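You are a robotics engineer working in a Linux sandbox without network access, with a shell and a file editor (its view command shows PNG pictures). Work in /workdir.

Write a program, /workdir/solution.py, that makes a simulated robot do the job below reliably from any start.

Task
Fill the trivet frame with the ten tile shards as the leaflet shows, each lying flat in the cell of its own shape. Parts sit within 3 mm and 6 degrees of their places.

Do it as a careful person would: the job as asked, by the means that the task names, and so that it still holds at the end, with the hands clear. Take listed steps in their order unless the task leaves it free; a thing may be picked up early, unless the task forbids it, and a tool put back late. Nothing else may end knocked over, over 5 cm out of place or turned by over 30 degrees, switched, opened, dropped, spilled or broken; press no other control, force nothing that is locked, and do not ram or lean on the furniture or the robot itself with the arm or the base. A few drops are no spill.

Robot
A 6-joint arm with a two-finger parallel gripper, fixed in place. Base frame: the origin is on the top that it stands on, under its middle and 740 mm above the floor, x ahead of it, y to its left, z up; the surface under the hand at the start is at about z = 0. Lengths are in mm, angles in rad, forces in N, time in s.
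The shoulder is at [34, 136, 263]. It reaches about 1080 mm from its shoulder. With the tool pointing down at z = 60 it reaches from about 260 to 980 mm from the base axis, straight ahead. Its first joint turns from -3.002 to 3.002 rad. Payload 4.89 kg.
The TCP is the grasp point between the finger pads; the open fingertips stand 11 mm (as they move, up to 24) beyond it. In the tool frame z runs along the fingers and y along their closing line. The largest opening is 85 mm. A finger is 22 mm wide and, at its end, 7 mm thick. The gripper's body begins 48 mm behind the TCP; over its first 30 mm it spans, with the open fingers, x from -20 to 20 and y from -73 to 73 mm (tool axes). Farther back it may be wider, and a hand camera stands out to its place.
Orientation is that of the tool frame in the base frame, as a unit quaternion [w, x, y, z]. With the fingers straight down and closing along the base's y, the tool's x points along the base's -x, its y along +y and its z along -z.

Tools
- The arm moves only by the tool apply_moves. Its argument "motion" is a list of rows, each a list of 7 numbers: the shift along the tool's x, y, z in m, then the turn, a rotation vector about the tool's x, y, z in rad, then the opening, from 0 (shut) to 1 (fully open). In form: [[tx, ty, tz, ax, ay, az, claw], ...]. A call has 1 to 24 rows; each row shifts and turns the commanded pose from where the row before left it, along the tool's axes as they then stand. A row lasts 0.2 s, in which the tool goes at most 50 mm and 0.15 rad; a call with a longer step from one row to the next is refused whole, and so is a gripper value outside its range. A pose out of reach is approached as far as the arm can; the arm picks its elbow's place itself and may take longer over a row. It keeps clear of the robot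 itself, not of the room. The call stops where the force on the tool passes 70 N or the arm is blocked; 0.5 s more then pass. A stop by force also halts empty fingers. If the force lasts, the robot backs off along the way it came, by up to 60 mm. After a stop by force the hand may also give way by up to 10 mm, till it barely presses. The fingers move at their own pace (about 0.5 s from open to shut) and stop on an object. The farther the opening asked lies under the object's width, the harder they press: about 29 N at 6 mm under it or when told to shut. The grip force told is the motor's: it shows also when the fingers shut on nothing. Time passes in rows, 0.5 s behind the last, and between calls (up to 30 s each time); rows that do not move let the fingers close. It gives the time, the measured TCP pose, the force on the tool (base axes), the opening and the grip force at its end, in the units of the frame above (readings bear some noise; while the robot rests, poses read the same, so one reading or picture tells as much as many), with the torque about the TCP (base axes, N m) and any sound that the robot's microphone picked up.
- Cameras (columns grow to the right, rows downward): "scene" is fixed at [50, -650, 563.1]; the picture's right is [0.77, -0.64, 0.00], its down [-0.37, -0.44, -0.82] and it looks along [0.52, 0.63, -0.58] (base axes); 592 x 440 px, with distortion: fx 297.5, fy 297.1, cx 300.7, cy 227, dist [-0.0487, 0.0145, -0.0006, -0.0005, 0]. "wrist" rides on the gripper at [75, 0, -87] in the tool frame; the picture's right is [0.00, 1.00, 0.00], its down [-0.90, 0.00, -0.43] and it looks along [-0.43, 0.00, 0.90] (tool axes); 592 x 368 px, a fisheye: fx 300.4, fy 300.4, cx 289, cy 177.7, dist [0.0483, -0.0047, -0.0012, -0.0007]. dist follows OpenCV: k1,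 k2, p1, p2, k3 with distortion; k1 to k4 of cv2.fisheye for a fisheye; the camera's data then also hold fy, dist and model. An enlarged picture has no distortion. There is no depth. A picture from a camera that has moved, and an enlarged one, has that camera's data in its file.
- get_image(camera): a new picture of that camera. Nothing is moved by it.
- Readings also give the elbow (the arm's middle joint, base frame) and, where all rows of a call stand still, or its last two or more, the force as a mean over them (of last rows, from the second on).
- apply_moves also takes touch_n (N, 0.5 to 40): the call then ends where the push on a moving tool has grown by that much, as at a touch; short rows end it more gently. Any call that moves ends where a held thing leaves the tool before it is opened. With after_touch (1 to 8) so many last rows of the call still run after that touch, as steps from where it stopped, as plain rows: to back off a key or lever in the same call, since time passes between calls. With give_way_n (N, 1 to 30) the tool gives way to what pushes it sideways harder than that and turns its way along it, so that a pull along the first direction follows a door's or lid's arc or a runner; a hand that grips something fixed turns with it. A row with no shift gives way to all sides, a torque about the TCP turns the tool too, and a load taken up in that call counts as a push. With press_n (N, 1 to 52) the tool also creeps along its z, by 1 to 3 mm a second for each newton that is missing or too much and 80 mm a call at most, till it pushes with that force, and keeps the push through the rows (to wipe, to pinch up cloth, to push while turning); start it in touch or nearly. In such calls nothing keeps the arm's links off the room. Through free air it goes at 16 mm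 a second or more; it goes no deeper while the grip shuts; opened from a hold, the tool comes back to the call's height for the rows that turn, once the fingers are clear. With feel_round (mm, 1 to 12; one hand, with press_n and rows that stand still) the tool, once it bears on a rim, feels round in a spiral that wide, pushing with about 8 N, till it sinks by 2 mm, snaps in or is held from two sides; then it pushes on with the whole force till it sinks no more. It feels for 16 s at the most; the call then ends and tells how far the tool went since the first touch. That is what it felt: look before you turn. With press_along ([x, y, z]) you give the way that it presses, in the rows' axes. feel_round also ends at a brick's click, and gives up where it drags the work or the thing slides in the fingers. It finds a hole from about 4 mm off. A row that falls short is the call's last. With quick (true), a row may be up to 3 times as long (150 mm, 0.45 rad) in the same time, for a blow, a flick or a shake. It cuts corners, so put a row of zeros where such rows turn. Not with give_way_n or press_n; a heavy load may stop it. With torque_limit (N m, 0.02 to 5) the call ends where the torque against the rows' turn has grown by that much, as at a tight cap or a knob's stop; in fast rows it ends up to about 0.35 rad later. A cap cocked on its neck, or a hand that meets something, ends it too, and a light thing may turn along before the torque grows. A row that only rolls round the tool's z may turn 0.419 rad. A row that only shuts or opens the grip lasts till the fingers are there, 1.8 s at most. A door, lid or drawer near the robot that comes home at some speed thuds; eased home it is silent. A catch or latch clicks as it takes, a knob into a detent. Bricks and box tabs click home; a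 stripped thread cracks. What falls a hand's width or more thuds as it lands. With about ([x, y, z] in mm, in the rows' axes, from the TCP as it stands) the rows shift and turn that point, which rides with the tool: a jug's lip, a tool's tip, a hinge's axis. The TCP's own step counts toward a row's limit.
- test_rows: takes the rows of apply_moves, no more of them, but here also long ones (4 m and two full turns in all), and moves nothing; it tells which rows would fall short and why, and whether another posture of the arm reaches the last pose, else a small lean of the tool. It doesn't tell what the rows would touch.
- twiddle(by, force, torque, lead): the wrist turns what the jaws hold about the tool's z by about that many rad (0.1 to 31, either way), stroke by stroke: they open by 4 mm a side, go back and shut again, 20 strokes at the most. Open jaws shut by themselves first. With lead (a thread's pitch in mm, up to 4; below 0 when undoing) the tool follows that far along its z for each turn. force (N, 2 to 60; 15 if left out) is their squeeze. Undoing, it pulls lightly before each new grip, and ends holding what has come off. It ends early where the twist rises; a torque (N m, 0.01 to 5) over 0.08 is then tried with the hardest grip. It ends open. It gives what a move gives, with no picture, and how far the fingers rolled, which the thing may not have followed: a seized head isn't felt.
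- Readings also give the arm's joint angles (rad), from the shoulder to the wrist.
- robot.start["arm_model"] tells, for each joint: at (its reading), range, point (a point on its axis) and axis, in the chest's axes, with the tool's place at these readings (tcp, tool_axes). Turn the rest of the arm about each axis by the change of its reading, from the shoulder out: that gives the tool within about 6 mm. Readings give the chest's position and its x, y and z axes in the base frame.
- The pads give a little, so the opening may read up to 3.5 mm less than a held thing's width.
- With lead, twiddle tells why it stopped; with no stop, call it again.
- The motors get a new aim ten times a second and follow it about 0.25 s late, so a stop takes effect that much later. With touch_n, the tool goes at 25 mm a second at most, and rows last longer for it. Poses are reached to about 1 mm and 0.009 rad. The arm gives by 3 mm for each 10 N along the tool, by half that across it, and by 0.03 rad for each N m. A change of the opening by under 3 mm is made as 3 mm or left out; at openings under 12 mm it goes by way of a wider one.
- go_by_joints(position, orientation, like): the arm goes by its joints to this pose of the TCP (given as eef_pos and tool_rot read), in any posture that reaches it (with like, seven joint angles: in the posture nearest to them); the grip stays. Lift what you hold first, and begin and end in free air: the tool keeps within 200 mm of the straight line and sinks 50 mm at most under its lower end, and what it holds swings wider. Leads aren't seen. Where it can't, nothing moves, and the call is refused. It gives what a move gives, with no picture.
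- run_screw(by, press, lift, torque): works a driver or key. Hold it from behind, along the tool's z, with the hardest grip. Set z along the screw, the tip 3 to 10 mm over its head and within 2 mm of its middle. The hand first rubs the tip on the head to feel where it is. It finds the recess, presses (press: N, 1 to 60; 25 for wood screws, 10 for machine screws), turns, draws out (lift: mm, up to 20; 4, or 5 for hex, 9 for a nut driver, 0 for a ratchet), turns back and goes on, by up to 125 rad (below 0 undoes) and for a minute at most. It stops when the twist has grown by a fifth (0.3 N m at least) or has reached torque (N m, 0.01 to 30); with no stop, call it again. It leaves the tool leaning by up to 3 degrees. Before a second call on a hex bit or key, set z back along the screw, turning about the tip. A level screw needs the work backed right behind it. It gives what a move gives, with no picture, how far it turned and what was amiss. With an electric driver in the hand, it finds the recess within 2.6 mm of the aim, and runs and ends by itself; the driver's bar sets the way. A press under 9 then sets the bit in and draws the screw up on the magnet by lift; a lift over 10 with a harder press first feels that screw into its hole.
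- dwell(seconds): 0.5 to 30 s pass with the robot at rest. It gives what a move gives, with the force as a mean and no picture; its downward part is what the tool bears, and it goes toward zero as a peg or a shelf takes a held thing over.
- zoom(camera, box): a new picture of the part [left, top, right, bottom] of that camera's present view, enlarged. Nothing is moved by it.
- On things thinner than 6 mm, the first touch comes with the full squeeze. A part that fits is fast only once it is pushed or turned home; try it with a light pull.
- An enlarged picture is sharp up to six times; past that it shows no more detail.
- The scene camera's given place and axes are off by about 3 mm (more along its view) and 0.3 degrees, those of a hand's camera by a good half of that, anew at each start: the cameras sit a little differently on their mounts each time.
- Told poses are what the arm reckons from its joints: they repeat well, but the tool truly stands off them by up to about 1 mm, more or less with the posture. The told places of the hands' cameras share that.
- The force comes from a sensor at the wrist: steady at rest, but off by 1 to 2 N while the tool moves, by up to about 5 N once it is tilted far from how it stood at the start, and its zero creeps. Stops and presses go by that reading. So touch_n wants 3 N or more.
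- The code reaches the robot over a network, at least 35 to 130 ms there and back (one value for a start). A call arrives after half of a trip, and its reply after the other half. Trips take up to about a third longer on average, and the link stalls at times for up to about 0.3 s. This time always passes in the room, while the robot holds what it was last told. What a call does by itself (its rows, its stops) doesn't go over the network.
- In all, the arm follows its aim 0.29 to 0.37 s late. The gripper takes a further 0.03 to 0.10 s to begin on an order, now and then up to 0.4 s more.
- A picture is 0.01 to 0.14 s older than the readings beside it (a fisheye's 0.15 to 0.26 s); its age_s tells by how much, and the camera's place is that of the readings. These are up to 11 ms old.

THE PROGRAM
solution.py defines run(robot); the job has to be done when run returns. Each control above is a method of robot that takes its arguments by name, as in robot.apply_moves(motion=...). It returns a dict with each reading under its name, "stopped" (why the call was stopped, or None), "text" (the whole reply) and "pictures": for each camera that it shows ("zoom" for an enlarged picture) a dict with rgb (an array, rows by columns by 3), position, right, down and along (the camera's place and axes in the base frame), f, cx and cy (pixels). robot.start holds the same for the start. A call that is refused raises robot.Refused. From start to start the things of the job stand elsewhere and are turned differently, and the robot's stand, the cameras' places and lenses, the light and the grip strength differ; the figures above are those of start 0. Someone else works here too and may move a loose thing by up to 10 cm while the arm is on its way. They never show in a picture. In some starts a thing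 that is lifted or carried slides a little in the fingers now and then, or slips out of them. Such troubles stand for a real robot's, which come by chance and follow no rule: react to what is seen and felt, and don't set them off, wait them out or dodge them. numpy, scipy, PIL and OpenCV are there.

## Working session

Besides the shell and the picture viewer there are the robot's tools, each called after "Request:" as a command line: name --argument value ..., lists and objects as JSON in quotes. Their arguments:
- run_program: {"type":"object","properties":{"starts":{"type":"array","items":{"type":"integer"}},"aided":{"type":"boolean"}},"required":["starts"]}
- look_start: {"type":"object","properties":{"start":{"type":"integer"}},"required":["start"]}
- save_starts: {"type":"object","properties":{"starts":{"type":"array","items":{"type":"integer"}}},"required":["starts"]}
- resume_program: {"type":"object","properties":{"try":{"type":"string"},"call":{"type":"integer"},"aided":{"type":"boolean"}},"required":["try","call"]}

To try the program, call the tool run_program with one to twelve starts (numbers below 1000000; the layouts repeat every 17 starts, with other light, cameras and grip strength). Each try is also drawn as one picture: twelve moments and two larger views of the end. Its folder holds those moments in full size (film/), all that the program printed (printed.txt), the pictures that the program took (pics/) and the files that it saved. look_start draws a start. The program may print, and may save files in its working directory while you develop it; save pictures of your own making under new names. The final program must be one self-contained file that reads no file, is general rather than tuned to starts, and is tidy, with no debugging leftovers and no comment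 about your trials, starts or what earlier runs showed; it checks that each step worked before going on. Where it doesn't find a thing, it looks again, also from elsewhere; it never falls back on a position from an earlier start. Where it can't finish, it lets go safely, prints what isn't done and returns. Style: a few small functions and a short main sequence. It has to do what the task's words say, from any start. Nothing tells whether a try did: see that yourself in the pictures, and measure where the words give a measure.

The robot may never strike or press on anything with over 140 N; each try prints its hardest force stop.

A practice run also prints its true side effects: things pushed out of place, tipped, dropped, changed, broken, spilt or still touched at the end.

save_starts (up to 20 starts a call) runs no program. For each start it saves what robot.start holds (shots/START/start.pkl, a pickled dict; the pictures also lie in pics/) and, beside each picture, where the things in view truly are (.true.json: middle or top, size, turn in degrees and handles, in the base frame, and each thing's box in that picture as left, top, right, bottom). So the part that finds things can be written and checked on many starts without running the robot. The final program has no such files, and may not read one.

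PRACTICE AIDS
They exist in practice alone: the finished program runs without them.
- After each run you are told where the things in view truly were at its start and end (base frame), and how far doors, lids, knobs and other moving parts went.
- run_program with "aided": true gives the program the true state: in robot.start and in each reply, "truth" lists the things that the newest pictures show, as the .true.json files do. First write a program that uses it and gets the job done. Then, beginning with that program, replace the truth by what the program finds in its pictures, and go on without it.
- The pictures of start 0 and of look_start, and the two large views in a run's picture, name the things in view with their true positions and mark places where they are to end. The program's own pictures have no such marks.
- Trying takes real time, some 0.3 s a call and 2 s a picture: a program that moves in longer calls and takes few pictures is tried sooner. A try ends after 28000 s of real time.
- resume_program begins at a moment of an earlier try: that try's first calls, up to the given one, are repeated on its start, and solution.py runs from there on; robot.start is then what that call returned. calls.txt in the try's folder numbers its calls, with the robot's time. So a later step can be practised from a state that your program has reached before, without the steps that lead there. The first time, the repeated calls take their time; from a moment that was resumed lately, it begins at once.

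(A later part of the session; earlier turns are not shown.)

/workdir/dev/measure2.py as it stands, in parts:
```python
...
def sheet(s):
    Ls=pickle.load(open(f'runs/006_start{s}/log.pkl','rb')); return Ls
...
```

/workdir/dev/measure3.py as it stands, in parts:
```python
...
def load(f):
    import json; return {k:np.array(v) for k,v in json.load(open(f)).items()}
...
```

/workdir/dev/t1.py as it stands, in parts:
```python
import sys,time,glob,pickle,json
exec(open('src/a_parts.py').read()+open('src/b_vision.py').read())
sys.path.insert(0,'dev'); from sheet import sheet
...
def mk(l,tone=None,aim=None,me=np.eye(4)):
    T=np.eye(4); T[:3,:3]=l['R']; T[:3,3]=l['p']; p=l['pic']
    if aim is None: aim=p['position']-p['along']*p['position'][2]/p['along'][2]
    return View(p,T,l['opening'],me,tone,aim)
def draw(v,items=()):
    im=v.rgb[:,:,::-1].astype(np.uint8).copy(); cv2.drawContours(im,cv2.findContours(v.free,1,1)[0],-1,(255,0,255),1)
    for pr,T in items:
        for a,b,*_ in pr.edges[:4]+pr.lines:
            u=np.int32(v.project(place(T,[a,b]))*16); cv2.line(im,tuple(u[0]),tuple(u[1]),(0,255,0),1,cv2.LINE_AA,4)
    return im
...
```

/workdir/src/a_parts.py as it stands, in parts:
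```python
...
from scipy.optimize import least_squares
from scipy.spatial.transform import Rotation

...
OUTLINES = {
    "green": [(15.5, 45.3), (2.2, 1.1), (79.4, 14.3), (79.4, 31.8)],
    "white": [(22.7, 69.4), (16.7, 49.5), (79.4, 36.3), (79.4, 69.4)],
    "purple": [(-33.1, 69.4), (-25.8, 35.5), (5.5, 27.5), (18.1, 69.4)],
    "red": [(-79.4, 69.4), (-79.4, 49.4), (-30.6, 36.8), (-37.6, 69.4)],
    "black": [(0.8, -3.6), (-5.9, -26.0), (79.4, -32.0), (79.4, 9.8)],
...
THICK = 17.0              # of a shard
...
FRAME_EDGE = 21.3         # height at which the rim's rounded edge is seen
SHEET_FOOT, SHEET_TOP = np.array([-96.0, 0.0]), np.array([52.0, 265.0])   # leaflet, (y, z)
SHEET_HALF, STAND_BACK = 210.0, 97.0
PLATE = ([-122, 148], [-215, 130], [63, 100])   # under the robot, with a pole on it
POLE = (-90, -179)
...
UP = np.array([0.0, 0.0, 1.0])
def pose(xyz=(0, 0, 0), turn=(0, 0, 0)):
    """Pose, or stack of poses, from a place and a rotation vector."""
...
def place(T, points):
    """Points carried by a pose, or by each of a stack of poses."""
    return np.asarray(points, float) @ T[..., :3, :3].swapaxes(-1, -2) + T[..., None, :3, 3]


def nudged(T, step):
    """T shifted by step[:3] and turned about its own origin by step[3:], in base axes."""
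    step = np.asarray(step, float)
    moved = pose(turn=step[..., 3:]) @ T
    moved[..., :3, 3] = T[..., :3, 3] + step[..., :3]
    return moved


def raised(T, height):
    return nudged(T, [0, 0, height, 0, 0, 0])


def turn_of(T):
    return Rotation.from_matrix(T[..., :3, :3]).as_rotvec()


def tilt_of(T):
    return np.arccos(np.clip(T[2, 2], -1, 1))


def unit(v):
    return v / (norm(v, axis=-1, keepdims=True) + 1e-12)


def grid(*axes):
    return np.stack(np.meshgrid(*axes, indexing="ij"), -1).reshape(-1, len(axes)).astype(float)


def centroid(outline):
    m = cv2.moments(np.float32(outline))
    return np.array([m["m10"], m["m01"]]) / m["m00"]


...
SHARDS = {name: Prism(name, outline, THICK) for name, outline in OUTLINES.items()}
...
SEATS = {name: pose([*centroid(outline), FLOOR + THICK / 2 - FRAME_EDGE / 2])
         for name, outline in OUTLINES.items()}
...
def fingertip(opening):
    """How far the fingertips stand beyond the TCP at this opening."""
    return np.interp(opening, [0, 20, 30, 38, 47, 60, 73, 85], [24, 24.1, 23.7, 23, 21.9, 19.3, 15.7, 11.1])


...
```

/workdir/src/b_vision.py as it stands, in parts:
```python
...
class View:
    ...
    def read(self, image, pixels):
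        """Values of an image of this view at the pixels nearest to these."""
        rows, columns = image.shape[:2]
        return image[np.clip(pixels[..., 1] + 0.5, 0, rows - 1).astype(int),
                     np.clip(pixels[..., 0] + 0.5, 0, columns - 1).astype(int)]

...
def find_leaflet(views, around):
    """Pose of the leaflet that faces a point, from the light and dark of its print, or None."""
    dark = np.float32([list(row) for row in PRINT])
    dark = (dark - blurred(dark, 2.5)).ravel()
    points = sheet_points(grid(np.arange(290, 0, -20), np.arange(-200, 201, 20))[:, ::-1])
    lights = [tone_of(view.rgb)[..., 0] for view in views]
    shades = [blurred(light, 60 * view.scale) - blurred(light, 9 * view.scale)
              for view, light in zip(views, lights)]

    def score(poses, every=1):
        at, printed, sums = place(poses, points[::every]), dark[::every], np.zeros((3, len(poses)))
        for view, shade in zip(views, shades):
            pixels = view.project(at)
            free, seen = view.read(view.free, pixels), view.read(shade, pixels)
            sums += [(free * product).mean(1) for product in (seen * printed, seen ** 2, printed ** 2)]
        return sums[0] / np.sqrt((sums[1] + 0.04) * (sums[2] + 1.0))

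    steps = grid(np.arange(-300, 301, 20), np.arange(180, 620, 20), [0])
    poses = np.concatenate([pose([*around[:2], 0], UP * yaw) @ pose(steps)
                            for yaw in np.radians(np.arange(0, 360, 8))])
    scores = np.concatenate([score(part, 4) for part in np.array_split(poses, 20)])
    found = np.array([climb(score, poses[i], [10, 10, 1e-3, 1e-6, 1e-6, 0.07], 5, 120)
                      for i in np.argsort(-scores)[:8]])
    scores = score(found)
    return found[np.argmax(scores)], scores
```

View /workdir/view/a.png

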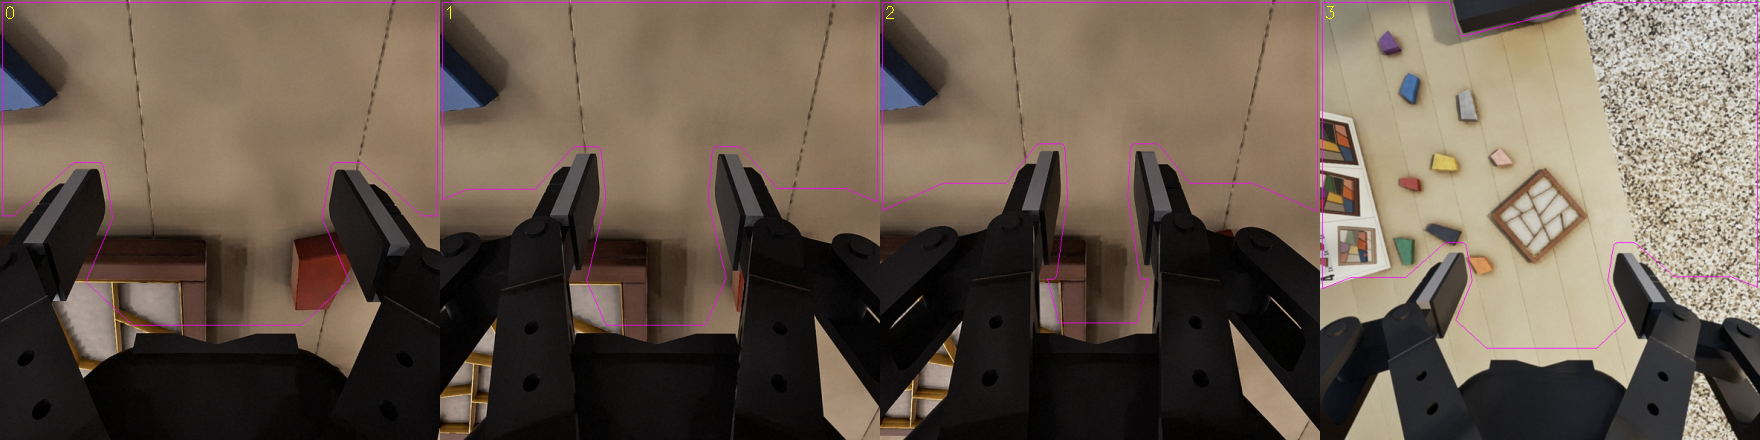

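```bash
cd /workdir && python3 - <<'E'
s=open('src/b_vision.py').read()
s=s.replace("for i in np.argsort(-scores)[:8]])","for i in np.argsort(-scores)[:12]])").replace("return found[np.argmax(scores)], scores\n","return found[np.argmax(scores)] if scores.max() > 0.58 else None\n")
open('src/b_vision.py','w').write(s)
exec(open('src/a_parts.py').read())
np.set_printoptions(precision=1,suppress=True)
for n,sh in SHARDS.items():
    out=[]
    for p in (0,1):
        a,b=sh.normals[p],sh.normals[p+2]; c=unit(a-b); ra=sh.offsets[p]/(a@c); rb=sh.offsets[p+2]/-(b@c)
        m=[min(norm(sh.outline[k]-pt[:2]),norm(sh.outline[(k+1)%4]-pt[:2]))*np.sign(-(sh.outline[k]-pt[:2])@(sh.outline[(k+1)%4]-pt[:2])) for k,pt in ((p,c*ra),(p+2,-c*rb))]
        out.append(f'w {ra+rb:5.1f} wedge {np.degrees(np.arccos(-a@b)):4.1f} margins {np.array(m)}')
    print(f'{n:7s}',' | '.join(out), 'R',round(sh.radius))
E
cat > src/c_arm.py <<'E'

# ---------------------------------------------------------------- moving

DOWN = np.diag([-1.0, 1.0, -1.0, 1.0])      # the tool pointing down and closing along y
SHOULDER = np.array([60.0, 0.0, 263.0])     # on the first joint's axis
SIDE, UPPER_ARM, FOREARM, WRIST, HAND = 134.0, 425.0, 392.0, 100.0, 242.0
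FULL = 85.0                                 # the widest opening

# Balls that cover the hand, in the tool's axes: x, y, z and radius.
HAND_BALLS = np.array([(0, 35, -5, 20), (0, -35, -5, 20), (0, 52, -45, 28), (0, -52, -45, 28),
                       (0, 0, -85, 45), (80, 20, -100, 24), (80, -20, -100, 24),
                       (0, 0, -140, 45), (0, 0, -190, 48), (0, 0, -250, 62)], float)


def upright(xyz, yaw):
    return pose(xyz, np.multiply.outer(yaw, UP)) @ DOWN


def heading_of(point):
    return np.arctan2(point[1] - SHOULDER[1], point[0] - SHOULDER[0])


def posture(tools):
    """For a stack of tool poses: balls that cover the arm, the wrist's roll and the reach to spare."""
    x, z = tools[:, :3, 0], tools[:, :3, 2]
    wrist = tools[:, :3, 3] - HAND * z - SHOULDER
    radius = norm(wrist[:, :2], axis=1).clip(SIDE)
    swing = np.arctan2(wrist[:, 1], wrist[:, 0]) - np.arcsin(SIDE / radius)
    left = np.c_[-np.sin(swing), np.cos(swing), 0 * swing]
    link = unit(np.cross(left, z))
    roll = np.arctan2((np.cross(link, x) * z).sum(1), (link * x).sum(1))
    bend = wrist + WRIST * link - SIDE * left
    span = norm(bend, axis=1, keepdims=True)
    along = (UPPER_ARM ** 2 - FOREARM ** 2 + span ** 2) / (2 * span)
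    elbow = unit(bend) * along + np.cross(unit(bend), left) * np.sqrt((UPPER_ARM ** 2 - along ** 2).clip(0))
    balls = [(bend + SIDE * left, 62), (bend + 0.5 * SIDE * left, 50), (bend, 62), (elbow, 72)]
    balls += [(elbow * t + bend * (1 - t), 48) for t in np.arange(1, 8) / 8]
    balls += [(elbow * t + SIDE * left, 66) for t in np.arange(3, 9) / 8]
    middles = np.stack([middle for middle, _ in balls], 1) + SHOULDER
    middles = np.concatenate([place(tools, HAND_BALLS[:, :3]), middles], 1)
    radii = np.r_[HAND_BALLS[:, 3], [size for _, size in balls]]
    spare = np.min([span[:, 0] - 172, 806 - span[:, 0], 100 * (2.88 - abs(roll))], axis=0)
    return middles, radii, roll, spare


def polar(T):
    """A tool pose as heading, radius, height, twist and lean, in which moves keep the joints in range."""
    heading = heading_of(T[:3, 3])
    turned = pose(turn=-heading * UP) @ T
    lean = unit(np.cross(turned[:3, 2], UP)) * tilt_of(T @ DOWN)
    twist = turn_of(pose(turn=-lean) @ turned @ DOWN)[2]
    twist += 2 * np.pi * np.round((-posture(T[None])[2][0] - twist) / (2 * np.pi))
    return np.r_[heading, norm((T[:3, 3] - SHOULDER)[:2]), T[2, 3], twist, lean[:2]]


def sweep(a, b):
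    """Tool poses, a row apart, on the way round the robot from polar pose a to b."""
    change = abs(b - a)
    length = np.hypot(change[0] * max(a[1], b[1]), norm(change[1:3]))
    turn = np.hypot(change[0] + change[3], norm(change[4:]))
    count = int(max(length / 46, turn / 0.14)) + 1
    heading, radius, height, twist, *lean = np.linspace(a, b, count + 1)[1:].T
    xyz = np.c_[radius * np.cos(heading), radius * np.sin(heading), height] + SHOULDER * [1, 1, 0]
    return pose(xyz, heading[:, None] * UP) @ pose(turn=np.c_[(*lean, 0 * twist)]) @ upright([0, 0, 0], twist)


def line(start, end, step=40.0):
    """Tool poses, a row apart, on the straight way from one pose to another."""
    change = np.r_[end[:3, 3] - start[:3, 3], turn_of(end @ inv(start))]
    count = int(max(norm(change[:3]) / step, norm(change[3:]) / 0.12)) + 1
    return nudged(start, np.outer(np.arange(1, count + 1) / count, change))


def rows_for(start, poses, opening):
    steps = inv(np.r_[[start], poses[:-1]]) @ poses
    claw = np.clip(opening / FULL, 0, 1)
    return np.c_[steps[:, :3, 3] / 1000, turn_of(steps), [claw] * len(steps)].tolist()


def leaflet_hull(leaflet):
    """Corners of the wedge that the leaflet and its stand fill."""
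    return place(leaflet, [(x, y, z) for x in (-SHEET_HALF, SHEET_HALF)
                           for y, z in (SHEET_FOOT, SHEET_TOP, (STAND_BACK, 0))])


def obstacle_points(leaflet):
    """Points all over the robot's stand and, once it is found, the leaflet."""
    (x0, x1), (y0, y1), heights = PLATE
    points = [grid(np.linspace(x0, x1, 20), np.linspace(y0, y1, 24), heights),
              grid(POLE[0] + np.array([-18, 18]), POLE[1] + np.array([-18, 18]), np.arange(100, 900, 20))]
    if leaflet is not None:
        foot, top, back, *far = leaflet_hull(leaflet)
        section = np.r_[np.linspace(foot, top, 25), np.linspace(top, back, 25)]
        points += [section + (far[0] - foot) * t for t in np.linspace(0, 1, 30)]
    return cKDTree(np.concatenate(points))


class Blocked(Exception):
    """A move could not be made, or ended early."""


class Arm:
    """The robot's readings, and its moves past the obstacles that are known."""

    def __init__(self, robot):
        self.robot, self.asked = robot, FULL
        self.obstacles = obstacle_points(None)
        self.note(robot.start)

    def note(self, reply):
        w, *xyz = reply["tool_rot"]
        self.tool = pose(reply["eef_pos"], Rotation.from_quat([*xyz, w]).as_rotvec())
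        self.opening = reply["opening"]
        return reply.get("stopped")

    def room(self, tools):
        """For each tool pose, how far the arm stays from obstacles and from the ends of its reach."""
        middles, radii, _, spare = posture(tools)
        gaps = self.obstacles.query(middles, distance_upper_bound=150)[0] - radii
        return np.minimum(gaps.min(1) - 8, spare).clip(None, 60)

    def reaches(self, poses):
        """Whether the robot itself finds each of these poses, one after the other, within reach."""
        poses = np.array(poses)[np.unique(np.linspace(0, len(poses) - 1, 24).round().astype(int))]
        try:
            return not self.robot.test_rows(motion=rows_for(self.tool, poses, self.asked)).get("would fall short")
        except self.robot.Refused:
            return False

    def follow(self, poses, **guard):
        """Run through these poses and come to rest; tells why the robot stopped early, if it did."""
        poses = np.r_[poses, poses[-1:]]
        rows = rows_for(self.tool, poses, self.asked)
        for first in range(0, len(rows), 24):
            stopped = self.note(self.robot.apply_moves(motion=rows[first:first + 24], **guard))
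            if stopped:
                return stopped
        return None

    def shift(self, target, step=40.0, **guard):
        return self.follow(line(self.tool, target, step), **guard)

    def feel(self, target, force=4.0):
        """Creep to the target; tells whether something was touched on the way."""
        return self.shift(target, 2.0, touch_n=force) is not None

    def grip(self, opening):
        self.asked = opening
        self.note(self.robot.apply_moves(motion=rows_for(self.tool, self.tool[None], opening)))

    def routes(self, target):
        """Ways to the target that keep clear of obstacles and end level or downward, the best first."""
        a, b = polar(self.tool), polar(target)
        level = max(a[2], b[2])
        wanted = min(15.0, *self.room(np.array([self.tool, target]))) - 2
        for lift in (0, 60, 140, 240, 340):
            a1, b1 = (np.r_[end[:2], min(level + lift, max(level, 480)), end[3:]] for end in (a, b))
            for swerve, share in itertools.product((0, -70, 70, -150, 150, -250), (0.5, 0.1, 0.9)):
                via = (a1 + b1) / 2
                via[1], via[3:] = via[1] + swerve, a[3:] + (b - a)[3:] * share
                stops = [a, a1, b1, b] if (swerve, share) == (0, 0.5) else [a, a1, via, b1, b]
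                poses = np.concatenate([sweep(p, q) for p, q in zip(stops, stops[1:]) if q is b or (p != q).any()])
                if self.room(poses).min() >= wanted:
                    yield poses

    def route(self, target, beyond=()):
        """The best way to the target from which the poses beyond can be reached too, or None."""
        for poses in itertools.islice(self.routes(target), 3):
            if self.reaches([*poses, *beyond]):
                return poses
        return None

    def travel(self, target, poses=None):
        poses = self.route(target) if poses is None else poses
        if poses is None:
            raise Blocked("no free way")
        stopped = self.follow(poses)
        if stopped or norm((self.tool - target)[:3, 3]) > 8:
            raise Blocked(stopped or "the arm fell short")
E
sed -i 's/^from scipy.spatial.transform import Rotation/from scipy.spatial import cKDTree\nfrom scipy.spatial.transform import Rotation/' src/a_parts.py
grep -n "would fall" -r runs/007_start2/printed.txt | head -5; tail -c 1500 runs/007_start2/printed.txt
```

```text
green   w  70.1 wedge 16.7 margins [19.   2.6] | w  32.9 wedge 21.6 margins [37.  24.3] R 43
white   w  60.1 wedge 16.8 margins [ 9.5 15.3] | w  27.2 wedge 11.9 margins [29.6 26.1] R 36
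purple  w  42.1 wedge 28.9 margins [17.1 19.2] | w  38.1 wedge 14.3 margins [15.9 23.7] R 31
red     w  44.5 wedge 12.1 margins [ 3.8 11.8] | w  26.1 wedge 14.5 margins [23.6 15.7] R 31
black   w  80.4 wedge 16.7 margins [ 3.3 13.6] | w  32.9 wedge 13.7 margins [36.1 38.1] R 50
yellow  w  37.0 wedge 11.3 margins [28.7 23.5] | w  56.8 wedge 25.9 margins [13. 16.] R 39
grey    w  35.3 wedge  5.5 margins [40.4 32.3] | w  75.5 wedge 25.8 margins [16.2 18.6] R 45
pink    w  39.8 wedge 33.0 margins [17.2  9.3] | w  34.4 wedge  4.0 margins [21.4  8.6] R 34
orange  w  43.9 wedge 16.3 margins [10.5 12.7] | w  37.8 wedge  4.1 margins [12.8 18.5] R 38
blue    w  60.5 wedge 16.6 margins [ 4.3 14. ] | w  33.0 wedge 11.5 margins [21.2 32.1] R 42
2:(39, -273) 0 would fall short: row 3, 4 (row 3: the arm would meet the robot's body; short by 175.0 mm and 0.0 rad; no clear posture reaches the last pose from here; it does with the tool turned by [0.297, 0.436, 0.0] rad about the base axes)
3:(39, -273) 1.57 would fall short: row 3, 4 (row 3: the arm would meet the robot's body; short by 175.0 mm and 0.0 rad; no clear posture reaches the last pose from here; it does with the tool turned by [0.506, 0.105, 0.0] rad about the base axes)
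4:(39, -273) -1.57 would fall short: row 3, 4 (row 3: the arm would meet the robot's body; short by 175.0 mm and 0.0 rad; no clear posture reaches the last pose from here; it does with the tool turned by [0.506, 0.105, 0.0] rad about the base axes)
5:(39, -273) 2.9 would fall short: row 3, 4 (row 3: the arm would meet the robot's body; short by 175.0 mm and 0.0 rad; no clear posture reaches the last pose from here; it does with the tool turned by [0.384, 0.349, 0.0] rad about the base axes)
6:(95, -258) 0 would fall short: row 3, 4 (row 3: the arm would meet the robot's body; short by 9.0 mm and 0.0 rad; no clear posture reaches the last pose from here; it does with the tool turned by [0.105, 0.244, 0.0] rad about the base axes)
int 3 at its end (1 is at the shoulder); short by 54.0 mm and 0.0 rad; no clear posture reaches the last pose from here)
(863, -490) 0 would fall short: row 3, 4 (row 3: joint 3 at its end (1 is at the shoulder); short by 18.0 mm and 0.0 rad; no clear posture reaches the last pose from here; it does with the tool turned by [0.052, -0.524, 0.0] rad about the base axes)
(863, -490) 1.57 would fall short: row 3, 4 (row 3: joint 3 at its end (1 is at the shoulder); short by 18.0 mm and 0.0 rad; no clear posture reaches the last pose from here; it does with the tool turned by [-0.332, -0.401, 0.0] rad about the base axes)
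(863, -490) -1.57 would fall short: row 3, 4 (row 3: joint 3 at its end (1 is at the shoulder); short by 18.0 mm and 0.0 rad; no clear posture reaches the last pose from here; it does with the tool turned by [0.052, -0.524, 0.0] rad about the base axes)
(863, -490) 2.9 would fall short: row 3, 4 (row 3: joint 3 at its end (1 is at the shoulder); short by 18.0 mm and 0.0 rad; no clear posture reaches the last pose from here; it does with the tool turned by [-0.07, -0.524, 0.0] rad about the base axes)
clock: 8.9
eef_pos: [449.2, -249.8, 249.1]
tool_rot: [0.002, 0.932, 0.362, 0.003]
contact_force: [-0.2, -0.5, 0.0]
torque: [0.05, -0.03, 0.01]
opening: 85.3
grasp_force: 0.1
joint angles: [-0.867, 0.442, 0.0, 1.538, -1.157, -1.566, -1.607]
elbow: [183.0, -134.1, 647.0]
chest position: [-0.1, 0.1, 263.0]
chest axes: [[1.0, 0.0, 0.0], [0.0, 1.0, 0.0], [0.0, 0.0, 1.0]]
```

```bash
cd /workdir && cat > /tmp/test1.py <<'E'

import pickle, json, glob, os
np.set_printoptions(precision=1,suppress=True,linewidth=170)
LOG=[]
def truth_pose(t):
    n=t['name'].split()[0]; T=pose(t['centre'],UP*np.radians(t['yaw']))
    if n in OUTLINES:
        o=np.array(OUTLINES[n]); T=T@pose([*(centroid(o)-(o.min(0)+o.max(0))/2),0]); T[2,3]=8.5
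    return T
def pinch(sh,pair,back=8,depth=4):
    a,b=sh.normals[pair],sh.normals[pair+2]; c=unit(a-b); ra=sh.offsets[pair]/(a@c); rb=sh.offsets[pair+2]/-(b@c)
    mid=c*(ra-rb)/2+unit(a+b)*back; w=ra+rb
    return [upright(mid+UP*(THICK/2-depth+fingertip(w)),np.arctan2(c[1],c[0])+s*np.pi/2) for s in (1,-1)],w
def shot(robot,arm,tag,name,aim,rad):
    t=place(inv(arm.tool),aim+np.c_[rad*np.cos(np.arange(16)*np.pi/8),rad*np.sin(np.arange(16)*np.pi/8),np.zeros(16)])-[75,0,-87]
    c=t@np.array([[0,1,0],[-.9038,0,-.428],[-.428,0,.9038]]).T
    r=np.hypot(c[:,0],c[:,1]); th=np.arctan2(r,c[:,2]); u=c[:,:2]/r[:,None]*(th*(1+.0483*th**2))[:,None]*300.4+[289,177.7]
    box=[int(b) for b in (*np.maximum(u.min(0),0),*np.minimum(u.max(0),[592,368]))]
    r=robot.zoom(camera='wrist',box=box)
    tr=r.get('truth') or []
    LOG.append(dict(tag=tag,name=name,pic=r['pictures']['zoom'],p=arm.tool[:3,3].copy(),R=arm.tool[:3,:3].copy(),opening=arm.opening,truth=tr,aim=aim,box=box))
    t=[t for t in tr if t['name'].startswith(name)]
    return t[0] if t else None
def run(robot):
  try:
    s=int(os.getcwd().split('start')[1]); T={}
    for f in glob.glob(f'/workdir/shots/{s%17}/pics/*.true.json'):
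        for t in json.load(open(f))['things']: T[t['name'].split()[0]]=truth_pose(t)
    arm=Arm(robot); lf=T['leaflet'].copy(); lf[2,3]=0; arm.obstacles=obstacle_points(lf)
    F=T['trivet'].copy(); F[2,3]=FRAME_EDGE/2
    for k,(n,sh) in enumerate(SHARDS.items()):
        pair=0 if n in('yellow','grey') else 1
        G,w=pinch(sh,pair); S=F@SEATS[n]
        g=max(G,key=lambda g:arm.room(np.array([T[n]@g,S@g,raised(T[n]@g,45)])).min())
        if arm.room(np.array([T[n]@g,S@g,raised(T[n]@g,45)])).min()<0: print(n,'skip'); continue
        arm.asked=FULL; arm.travel(raised(T[n]@g,45))
        t=shot(robot,arm,'pre',n,T[n][:3,3],sh.radius+25)
        if k==1: LOG.append(dict(tag='scene',pic=robot.zoom(camera='scene',box=[150,50,450,300])['pictures']['zoom']))
        P=truth_pose(t); arm.asked=w+14; arm.shift(P@g); e=(arm.tool-P@g)[:3,3]
        arm.grip(0); o1=arm.opening; hold=inv(arm.tool)@P
        st=arm.shift(raised(arm.tool,45))
        t=shot(robot,arm,'lift',n,(arm.tool@hold)[:3,3],sh.radius+15)
        print(n,'w',round(w,1),'err',e,'open',o1,arm.opening,st,'tilt',t['tilt'],(truth_pose(t)-arm.tool@hold)[:2,3],t['foot_top_z'],round((arm.tool@hold)[2,3]-8.5,1))
        tgt=S@inv(hold)
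        try: arm.travel(raised(tgt,28))
        except Blocked as b: print('blocked',b); continue
        t=shot(robot,arm,'hover',n,(arm.tool@hold)[:3,3],sh.radius+15); shot(robot,arm,'hoverframe',n,F[:3,3],130)
        print('  hover tilt',t['tilt'],(truth_pose(t)-arm.tool@hold)[:2,3],t['foot_top_z'],round((arm.tool@hold)[2,3]-8.5,1),end=' ')
        for h in (9,8.5):
            arm.shift(raised(tgt,h)); print((arm.tool-raised(tgt,h))[:3,3],round(np.degrees(turn_of(arm.tool@inv(tgt))[2]),1),end=' ')
        print(arm.feel(raised(tgt,-1.5)),(arm.tool-tgt)[:3,3])
        arm.grip(w+8); arm.shift(raised(arm.tool,25)); arm.asked=FULL; arm.shift(raised(arm.tool,20))
        t=shot(robot,arm,'seated',n,S[:3,3],sh.radius+25)
        print('  seated',t['tilt'],(truth_pose(t)-S)[:2,3],round(np.degrees(turn_of(truth_pose(t)@inv(S))[2])),t['foot_top_z'])
    arm.travel(upright([*(F[:2,3]+[75,0]),150],0)); shot(robot,arm,'end','trivet',F[:3,3],130)
  finally: pickle.dump(LOG,open('log.pkl','wb'))
E
cat src/a_parts.py src/b_vision.py src/c_arm.py /tmp/test1.py > solution.py; cp /tmp/test1.py dev/test1.py
```

```text
(no output)
```

Request:
run_program --starts '[4,13]' --aided true

```text
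start 4: the program ran to its end; ended at 199 s after 186 calls; force stops 0; side effects: none; picture: runs/008_start4/film.png
truly, at the start (base frame, mm): trivet frame middle [530.0, -220.0, 11.0], turned 180.0 degrees; red tile shard middle [481.0, -395.0, 9.0], turned 108.0 degrees; purple tile shard middle [350.0, -343.0, 9.0], turned -6.0 degrees; white tile shard middle [810.0, -265.0, 9.0], turned -15.0 degrees; green tile shard middle [569.0, -389.0, 9.0], turned 160.0 degrees; grey tile shard middle [536.0, -75.0, 9.0], turned 29.0 degrees; yellow tile shard middle [687.0, -161.0, 9.0], turned 133.0 degrees; black tile shard middle [917.0, -281.0, 9.0], turned -85.0 degrees; blue tile shard middle [292.0, -274.0, 9.0], turned 159.0 degrees; orange tile shard middle [720.0, -354.0, 9.0], turned 159.0 degrees; pink tile shard middle [449.0, -4.0, 9.0], turned -98.0 degrees; leaflet middle [481.0, -561.0, 133.0], turned -175.0 degrees
truly, at the end (base frame, mm): trivet frame middle [530.0, -220.0, 11.0], turned 180.0 degrees; red tile shard middle [585.0, -273.0, 25.0], turned -180.0 degrees; purple tile shard middle [537.0, -269.0, 25.0], turned -180.0 degrees; white tile shard middle [481.0, -274.0, 25.0], turned -180.0 degrees; green tile shard middle [490.0, -243.0, 25.0], turned 180.0 degrees; grey tile shard middle [590.0, -224.0, 25.0], turned 180.0 degrees; yellow tile shard middle [549.0, -222.0, 25.0], turned 180.0 degrees; black tile shard middle [492.0, -209.0, 25.0], turned -180.0 degrees; blue tile shard middle [576.0, -170.0, 25.0], turned 180.0 degrees; orange tile shard middle [517.0, -170.0, 25.0], turned 180.0 degrees; pink tile shard middle [477.0, -168.0, 25.0], turned 179.0 degrees; leaflet middle [481.0, -561.0, 133.0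], turned -175.0 degrees
green w 32.9 err [-0.8  0.2 -0. ] open 33.6 33.6 None tilt 0 [ 0.2 -0.3] [45.0, 62.0] 44.9
  hover tilt 0 [ 0.2 -0.4] [45.0, 62.0] 44.3 [-0.4 -0.6 -0.4] 0.2 [ 0.3  0.2 -0.3] -0.3 True [-0.2  0.6 -0.1]
  seated 0 [0.8 0.2] 0 [16.0, 33.0]
white w 27.2 err [-1.1 -0.4 -0.6] open 27.6 27.6 None tilt 0 [ 0.4 -0.8] [45.0, 62.0] 45.2
  hover tilt 0 [-0.5  0.9] [45.0, 63.0] 45.3 [-0.2 -0.3 -0.2] -0.1 [0.7 0.5 0. ] -0.1 True [ 0.2 -0.9  4.3]
  seated 0 [-0.9 -1.2] 0 [16.0, 33.0]
purple w 38.1 err [ 0.3  0.3 -0.2] open 38.8 38.8 None tilt 0 [ 0.2 -0.3] [45.0, 62.0] 44.8
  hover tilt 0 [-1.2 -0.3] [45.0, 63.0] 45.5 [0.1 0.8 0. ] -0.3 [ 0.2 -0.6  0.3] 0.2 True [ 0.4 -0.7  0.1]
  seated 0 [-0.5 -0.6] 0 [16.0, 33.0]
red w 26.1 err [ 0.1 -0.3 -0.4] open 27.2 27.2 None tilt 0 [-0.9 -0.3] [45.0, 62.0] 45.1
  hover tilt 0 [-0.3 -0. ] [44.0, 61.0] 43.7 [-0.5 -0.7 -0. ] 0.0 [ 0.1  0.3 -0. ] 0.0 True [ 0.6 -0.1  0.1]
  seated 0 [0.  0.1] 0 [16.0, 33.0]
black w 32.9 err [-0.4 -0.2  0.2] open 34.0 34.0 None tilt 0 [-1.2 -0.2] [45.0, 62.0] 45.0
  hover tilt 0 [-0.9  0.7] [44.0, 61.0] 43.3 [ 0.3 -0.5  0.4] -0.2 [ 0.1  1.2 -0.6] 0.3 True [ 0.1 -0.1  3.6]
  seated 0 [-1.2 -0.1] 0 [16.0, 33.0]
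yellow w 37.0 err [-0.3 -0.1  0.3] open 38.0 38.0 None tilt 0 [-0.2  0.3] [45.0, 62.0] 44.9
  hover tilt 0 [-0.3  0.5] [44.0, 61.0] 43.6 [-0.1  0.1  0. ] 0.1 [0.2 0.1 0.2] 0.1 True [ 0.1 -0.2  3.4]
  seated 0 [-0.3 -0.7] 0 [16.0, 33.0]
grey w 35.3 err [-0.6  0.7 -0.5] open 35.6 35.6 None tilt 0 [0.2 0.1] [45.0, 62.0] 45.3
  hover tilt 0 [0.  0.4] [43.0, 61.0] 43.8 [ 0.6  0.4 -0.1] 0.3 [ 0.6  0.4 -0.1] -0.1 True [-0.  -0.5  4.2]
  seated 0 [-0.2 -0.8] 0 [16.0, 33.0]
pink w 34.4 err [ 0.8  0.3 -0.3] open 35.2 35.2 None tilt 0 [0.3 0.1] [45.0, 62.0] 45.0
  hover tilt 0 [-0.  -0.1] [44.0, 61.0] 44.0 [-0.   0.2  0.3] -0.1 [-0.3 -0.8 -0.4] -0.1 True [-0.1 -0.6  4.3]
  seated 0 [0.7 0.2] -1 [16.0, 33.0]
orange w 37.8 err [ 0.   0.1 -0.5] open 38.4 38.4 None tilt 0 [ 0.1 -0. ] [45.0, 62.0] 44.9
  hover tilt 0 [ 0.6 -0.1] [44.0, 61.0] 43.6 [-0.8 -0.   0.1] 0.3 [ 0.4 -0.1 -0.1] -0.3 True [ 0.5 -0.2  4.3]
  seated 0 [0.4 0.1] 0 [16.0, 33.0]
blue w 33.0 err [0.2 0.5 0.4] open 33.6 33.6 None tilt 0 [0.6 0.2] [45.0, 62.0] 44.8
  hover tilt 1 [-0.4  1. ] [44.0, 61.0] 44.2 [-0.8  0.2  0. ] 0.0 [ 0.4 -0.3 -0.1] 0.0 True [ 0.4 -0.1  3.5]
  seated 0 [0.5 0.7] 0 [16.0, 33.0]

start 13: the program crashed; ended at 0 s after 0 calls; force stops 0; side effects: none; picture: runs/008_start13/film.png
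truly, at the start (base frame, mm): trivet frame middle [576.0, -257.0, 11.0], turned 179.0 degrees; red tile shard middle [421.0, -266.0, 9.0], turned -37.0 degrees; purple tile shard middle [353.0, -367.0, 9.0], turned -107.0 degrees; white tile shard middle [765.0, -173.0, 9.0], turned -17.0 degrees; green tile shard middle [844.0, -353.0, 9.0], turned -174.0 degrees; grey tile shard middle [445.0, -402.0, 9.0], turned -77.0 degrees; yellow tile shard middle [706.0, -423.0, 9.0], turned 66.0 degrees; black tile shard middle [732.0, -309.0, 9.0], turned -105.0 degrees; blue tile shard middle [581.0, -420.0, 9.0], turned -156.0 degrees; orange tile shard middle [556.0, -38.0, 9.0], turned -39.0 degrees; pink tile shard middle [346.0, -236.0, 9.0], turned -162.0 degrees; leaflet middle [569.0, -576.0, 133.0], turned -179.0 degrees
truly, at the end (base frame, mm): trivet frame middle [576.0, -257.0, 11.0], turned 179.0 degrees; red tile shard middle [421.0, -266.0, 9.0], turned -37.0 degrees; purple tile shard middle [353.0, -367.0, 9.0], turned -107.0 degrees; white tile shard middle [765.0, -173.0, 9.0], turned -17.0 degrees; green tile shard middle [844.0, -353.0, 9.0], turned -174.0 degrees; grey tile shard middle [445.0, -402.0, 9.0], turned -77.0 degrees; yellow tile shard middle [706.0, -423.0, 9.0], turned 66.0 degrees; black tile shard middle [732.0, -309.0, 9.0], turned -105.0 degrees; blue tile shard middle [581.0, -420.0, 9.0], turned -156.0 degrees; orange tile shard middle [556.0, -38.0, 9.0], turned -39.0 degrees; pink tile shard middle [346.0, -236.0, 9.0], turned -162.0 degrees; leaflet middle [569.0, -576.0, 133.0], turned -179.0 degrees
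Traceback (most recent call last):
  File "solution.py", line 671, in run
    arm.asked=FULL; arm.travel(raised(T[n]@g,45))
                    ~~~~~~~~~~^^^^^^^^^^^^^^^^^^^
  File "solution.py", line 632, in travel
    raise Blocked("no free way")
<run_path>.Blocked: no free way
```

```bash
cd /workdir && wc -l src/* && cat > /tmp/l.py <<'E'
exec(open('dev/t1.py').read().split("if __name__")[0]); exec(open('src/c_arm.py').read())
L=pickle.load(open('runs/008_start4/log.pkl','rb'))
ims=[]
for l in L:
    if l['tag']=='scene': ims.append(l['pic']['rgb'][:,:,::-1].copy())
    elif l['name'] in ('green','black','blue','trivet'): ims.append(draw(mk(l,aim=l['aim'])))
sheet(ims[:15]+ims[-2:],'view/a.png',6,320)
class R:
    start=pickle.load(open('shots/13/start.pkl','rb'))
a=Arm(R); lf=pose([569,-576,0],UP*np.radians(-179)); a.obstacles=obstacle_points(lf)
print(a.room(a.tool[None]),polar(a.tool))
for y in np.arange(-3,3.2,.5):
    t=upright([844,-353,80],y); print(y,a.room(t[None]),len(list(itertools.islice(a.routes(t),3))),polar(t))
E
python3 /tmp/l.py; cat runs/008_start13/calls.txt
```

```text
  190 src/a_parts.py
  266 src/b_vision.py
  179 src/c_arm.py
  635 total
[60.] [ -0.89 604.76 327.4    0.89   0.    -0.  ]
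-3.0 [45.96] 0 [ -0.42 859.81  80.    -2.58   0.    -0.  ]
-2.5 [54.38] 0 [ -0.42 859.81  80.    -2.08   0.    -0.  ]
-2.0 [54.38] 0 [ -0.42 859.81  80.    -1.58   0.    -0.  ]
-1.5 [54.38] 0 [ -0.42 859.81  80.    -1.08   0.    -0.  ]
-1.0 [54.38] 0 [ -0.42 859.81  80.    -0.58   0.    -0.  ]
-0.5 [54.38] 0 [ -0.42 859.81  80.    -0.08   0.    -0.  ]
0.0 [54.38] 0 [ -0.42 859.81  80.     0.42   0.    -0.  ]
0.5 [54.38] 0 [ -0.42 859.81  80.     0.92   0.    -0.  ]
1.0 [54.38] 0 [ -0.42 859.81  80.     1.42   0.    -0.  ]
1.5 [54.38] 0 [ -0.42 859.81  80.     1.92   0.    -0.  ]
2.0 [30.04] 0 [ -0.42 859.81  80.     2.42   0.    -0.  ]
2.5 [-19.96] 3 [ -0.42 859.81  80.     2.92   0.    -0.  ]
3.0 [17.64] 0 [ -0.42 859.81  80.    -2.86   0.    -0.  ]cat: runs/008_start13/calls.txt: No such file or directory
```

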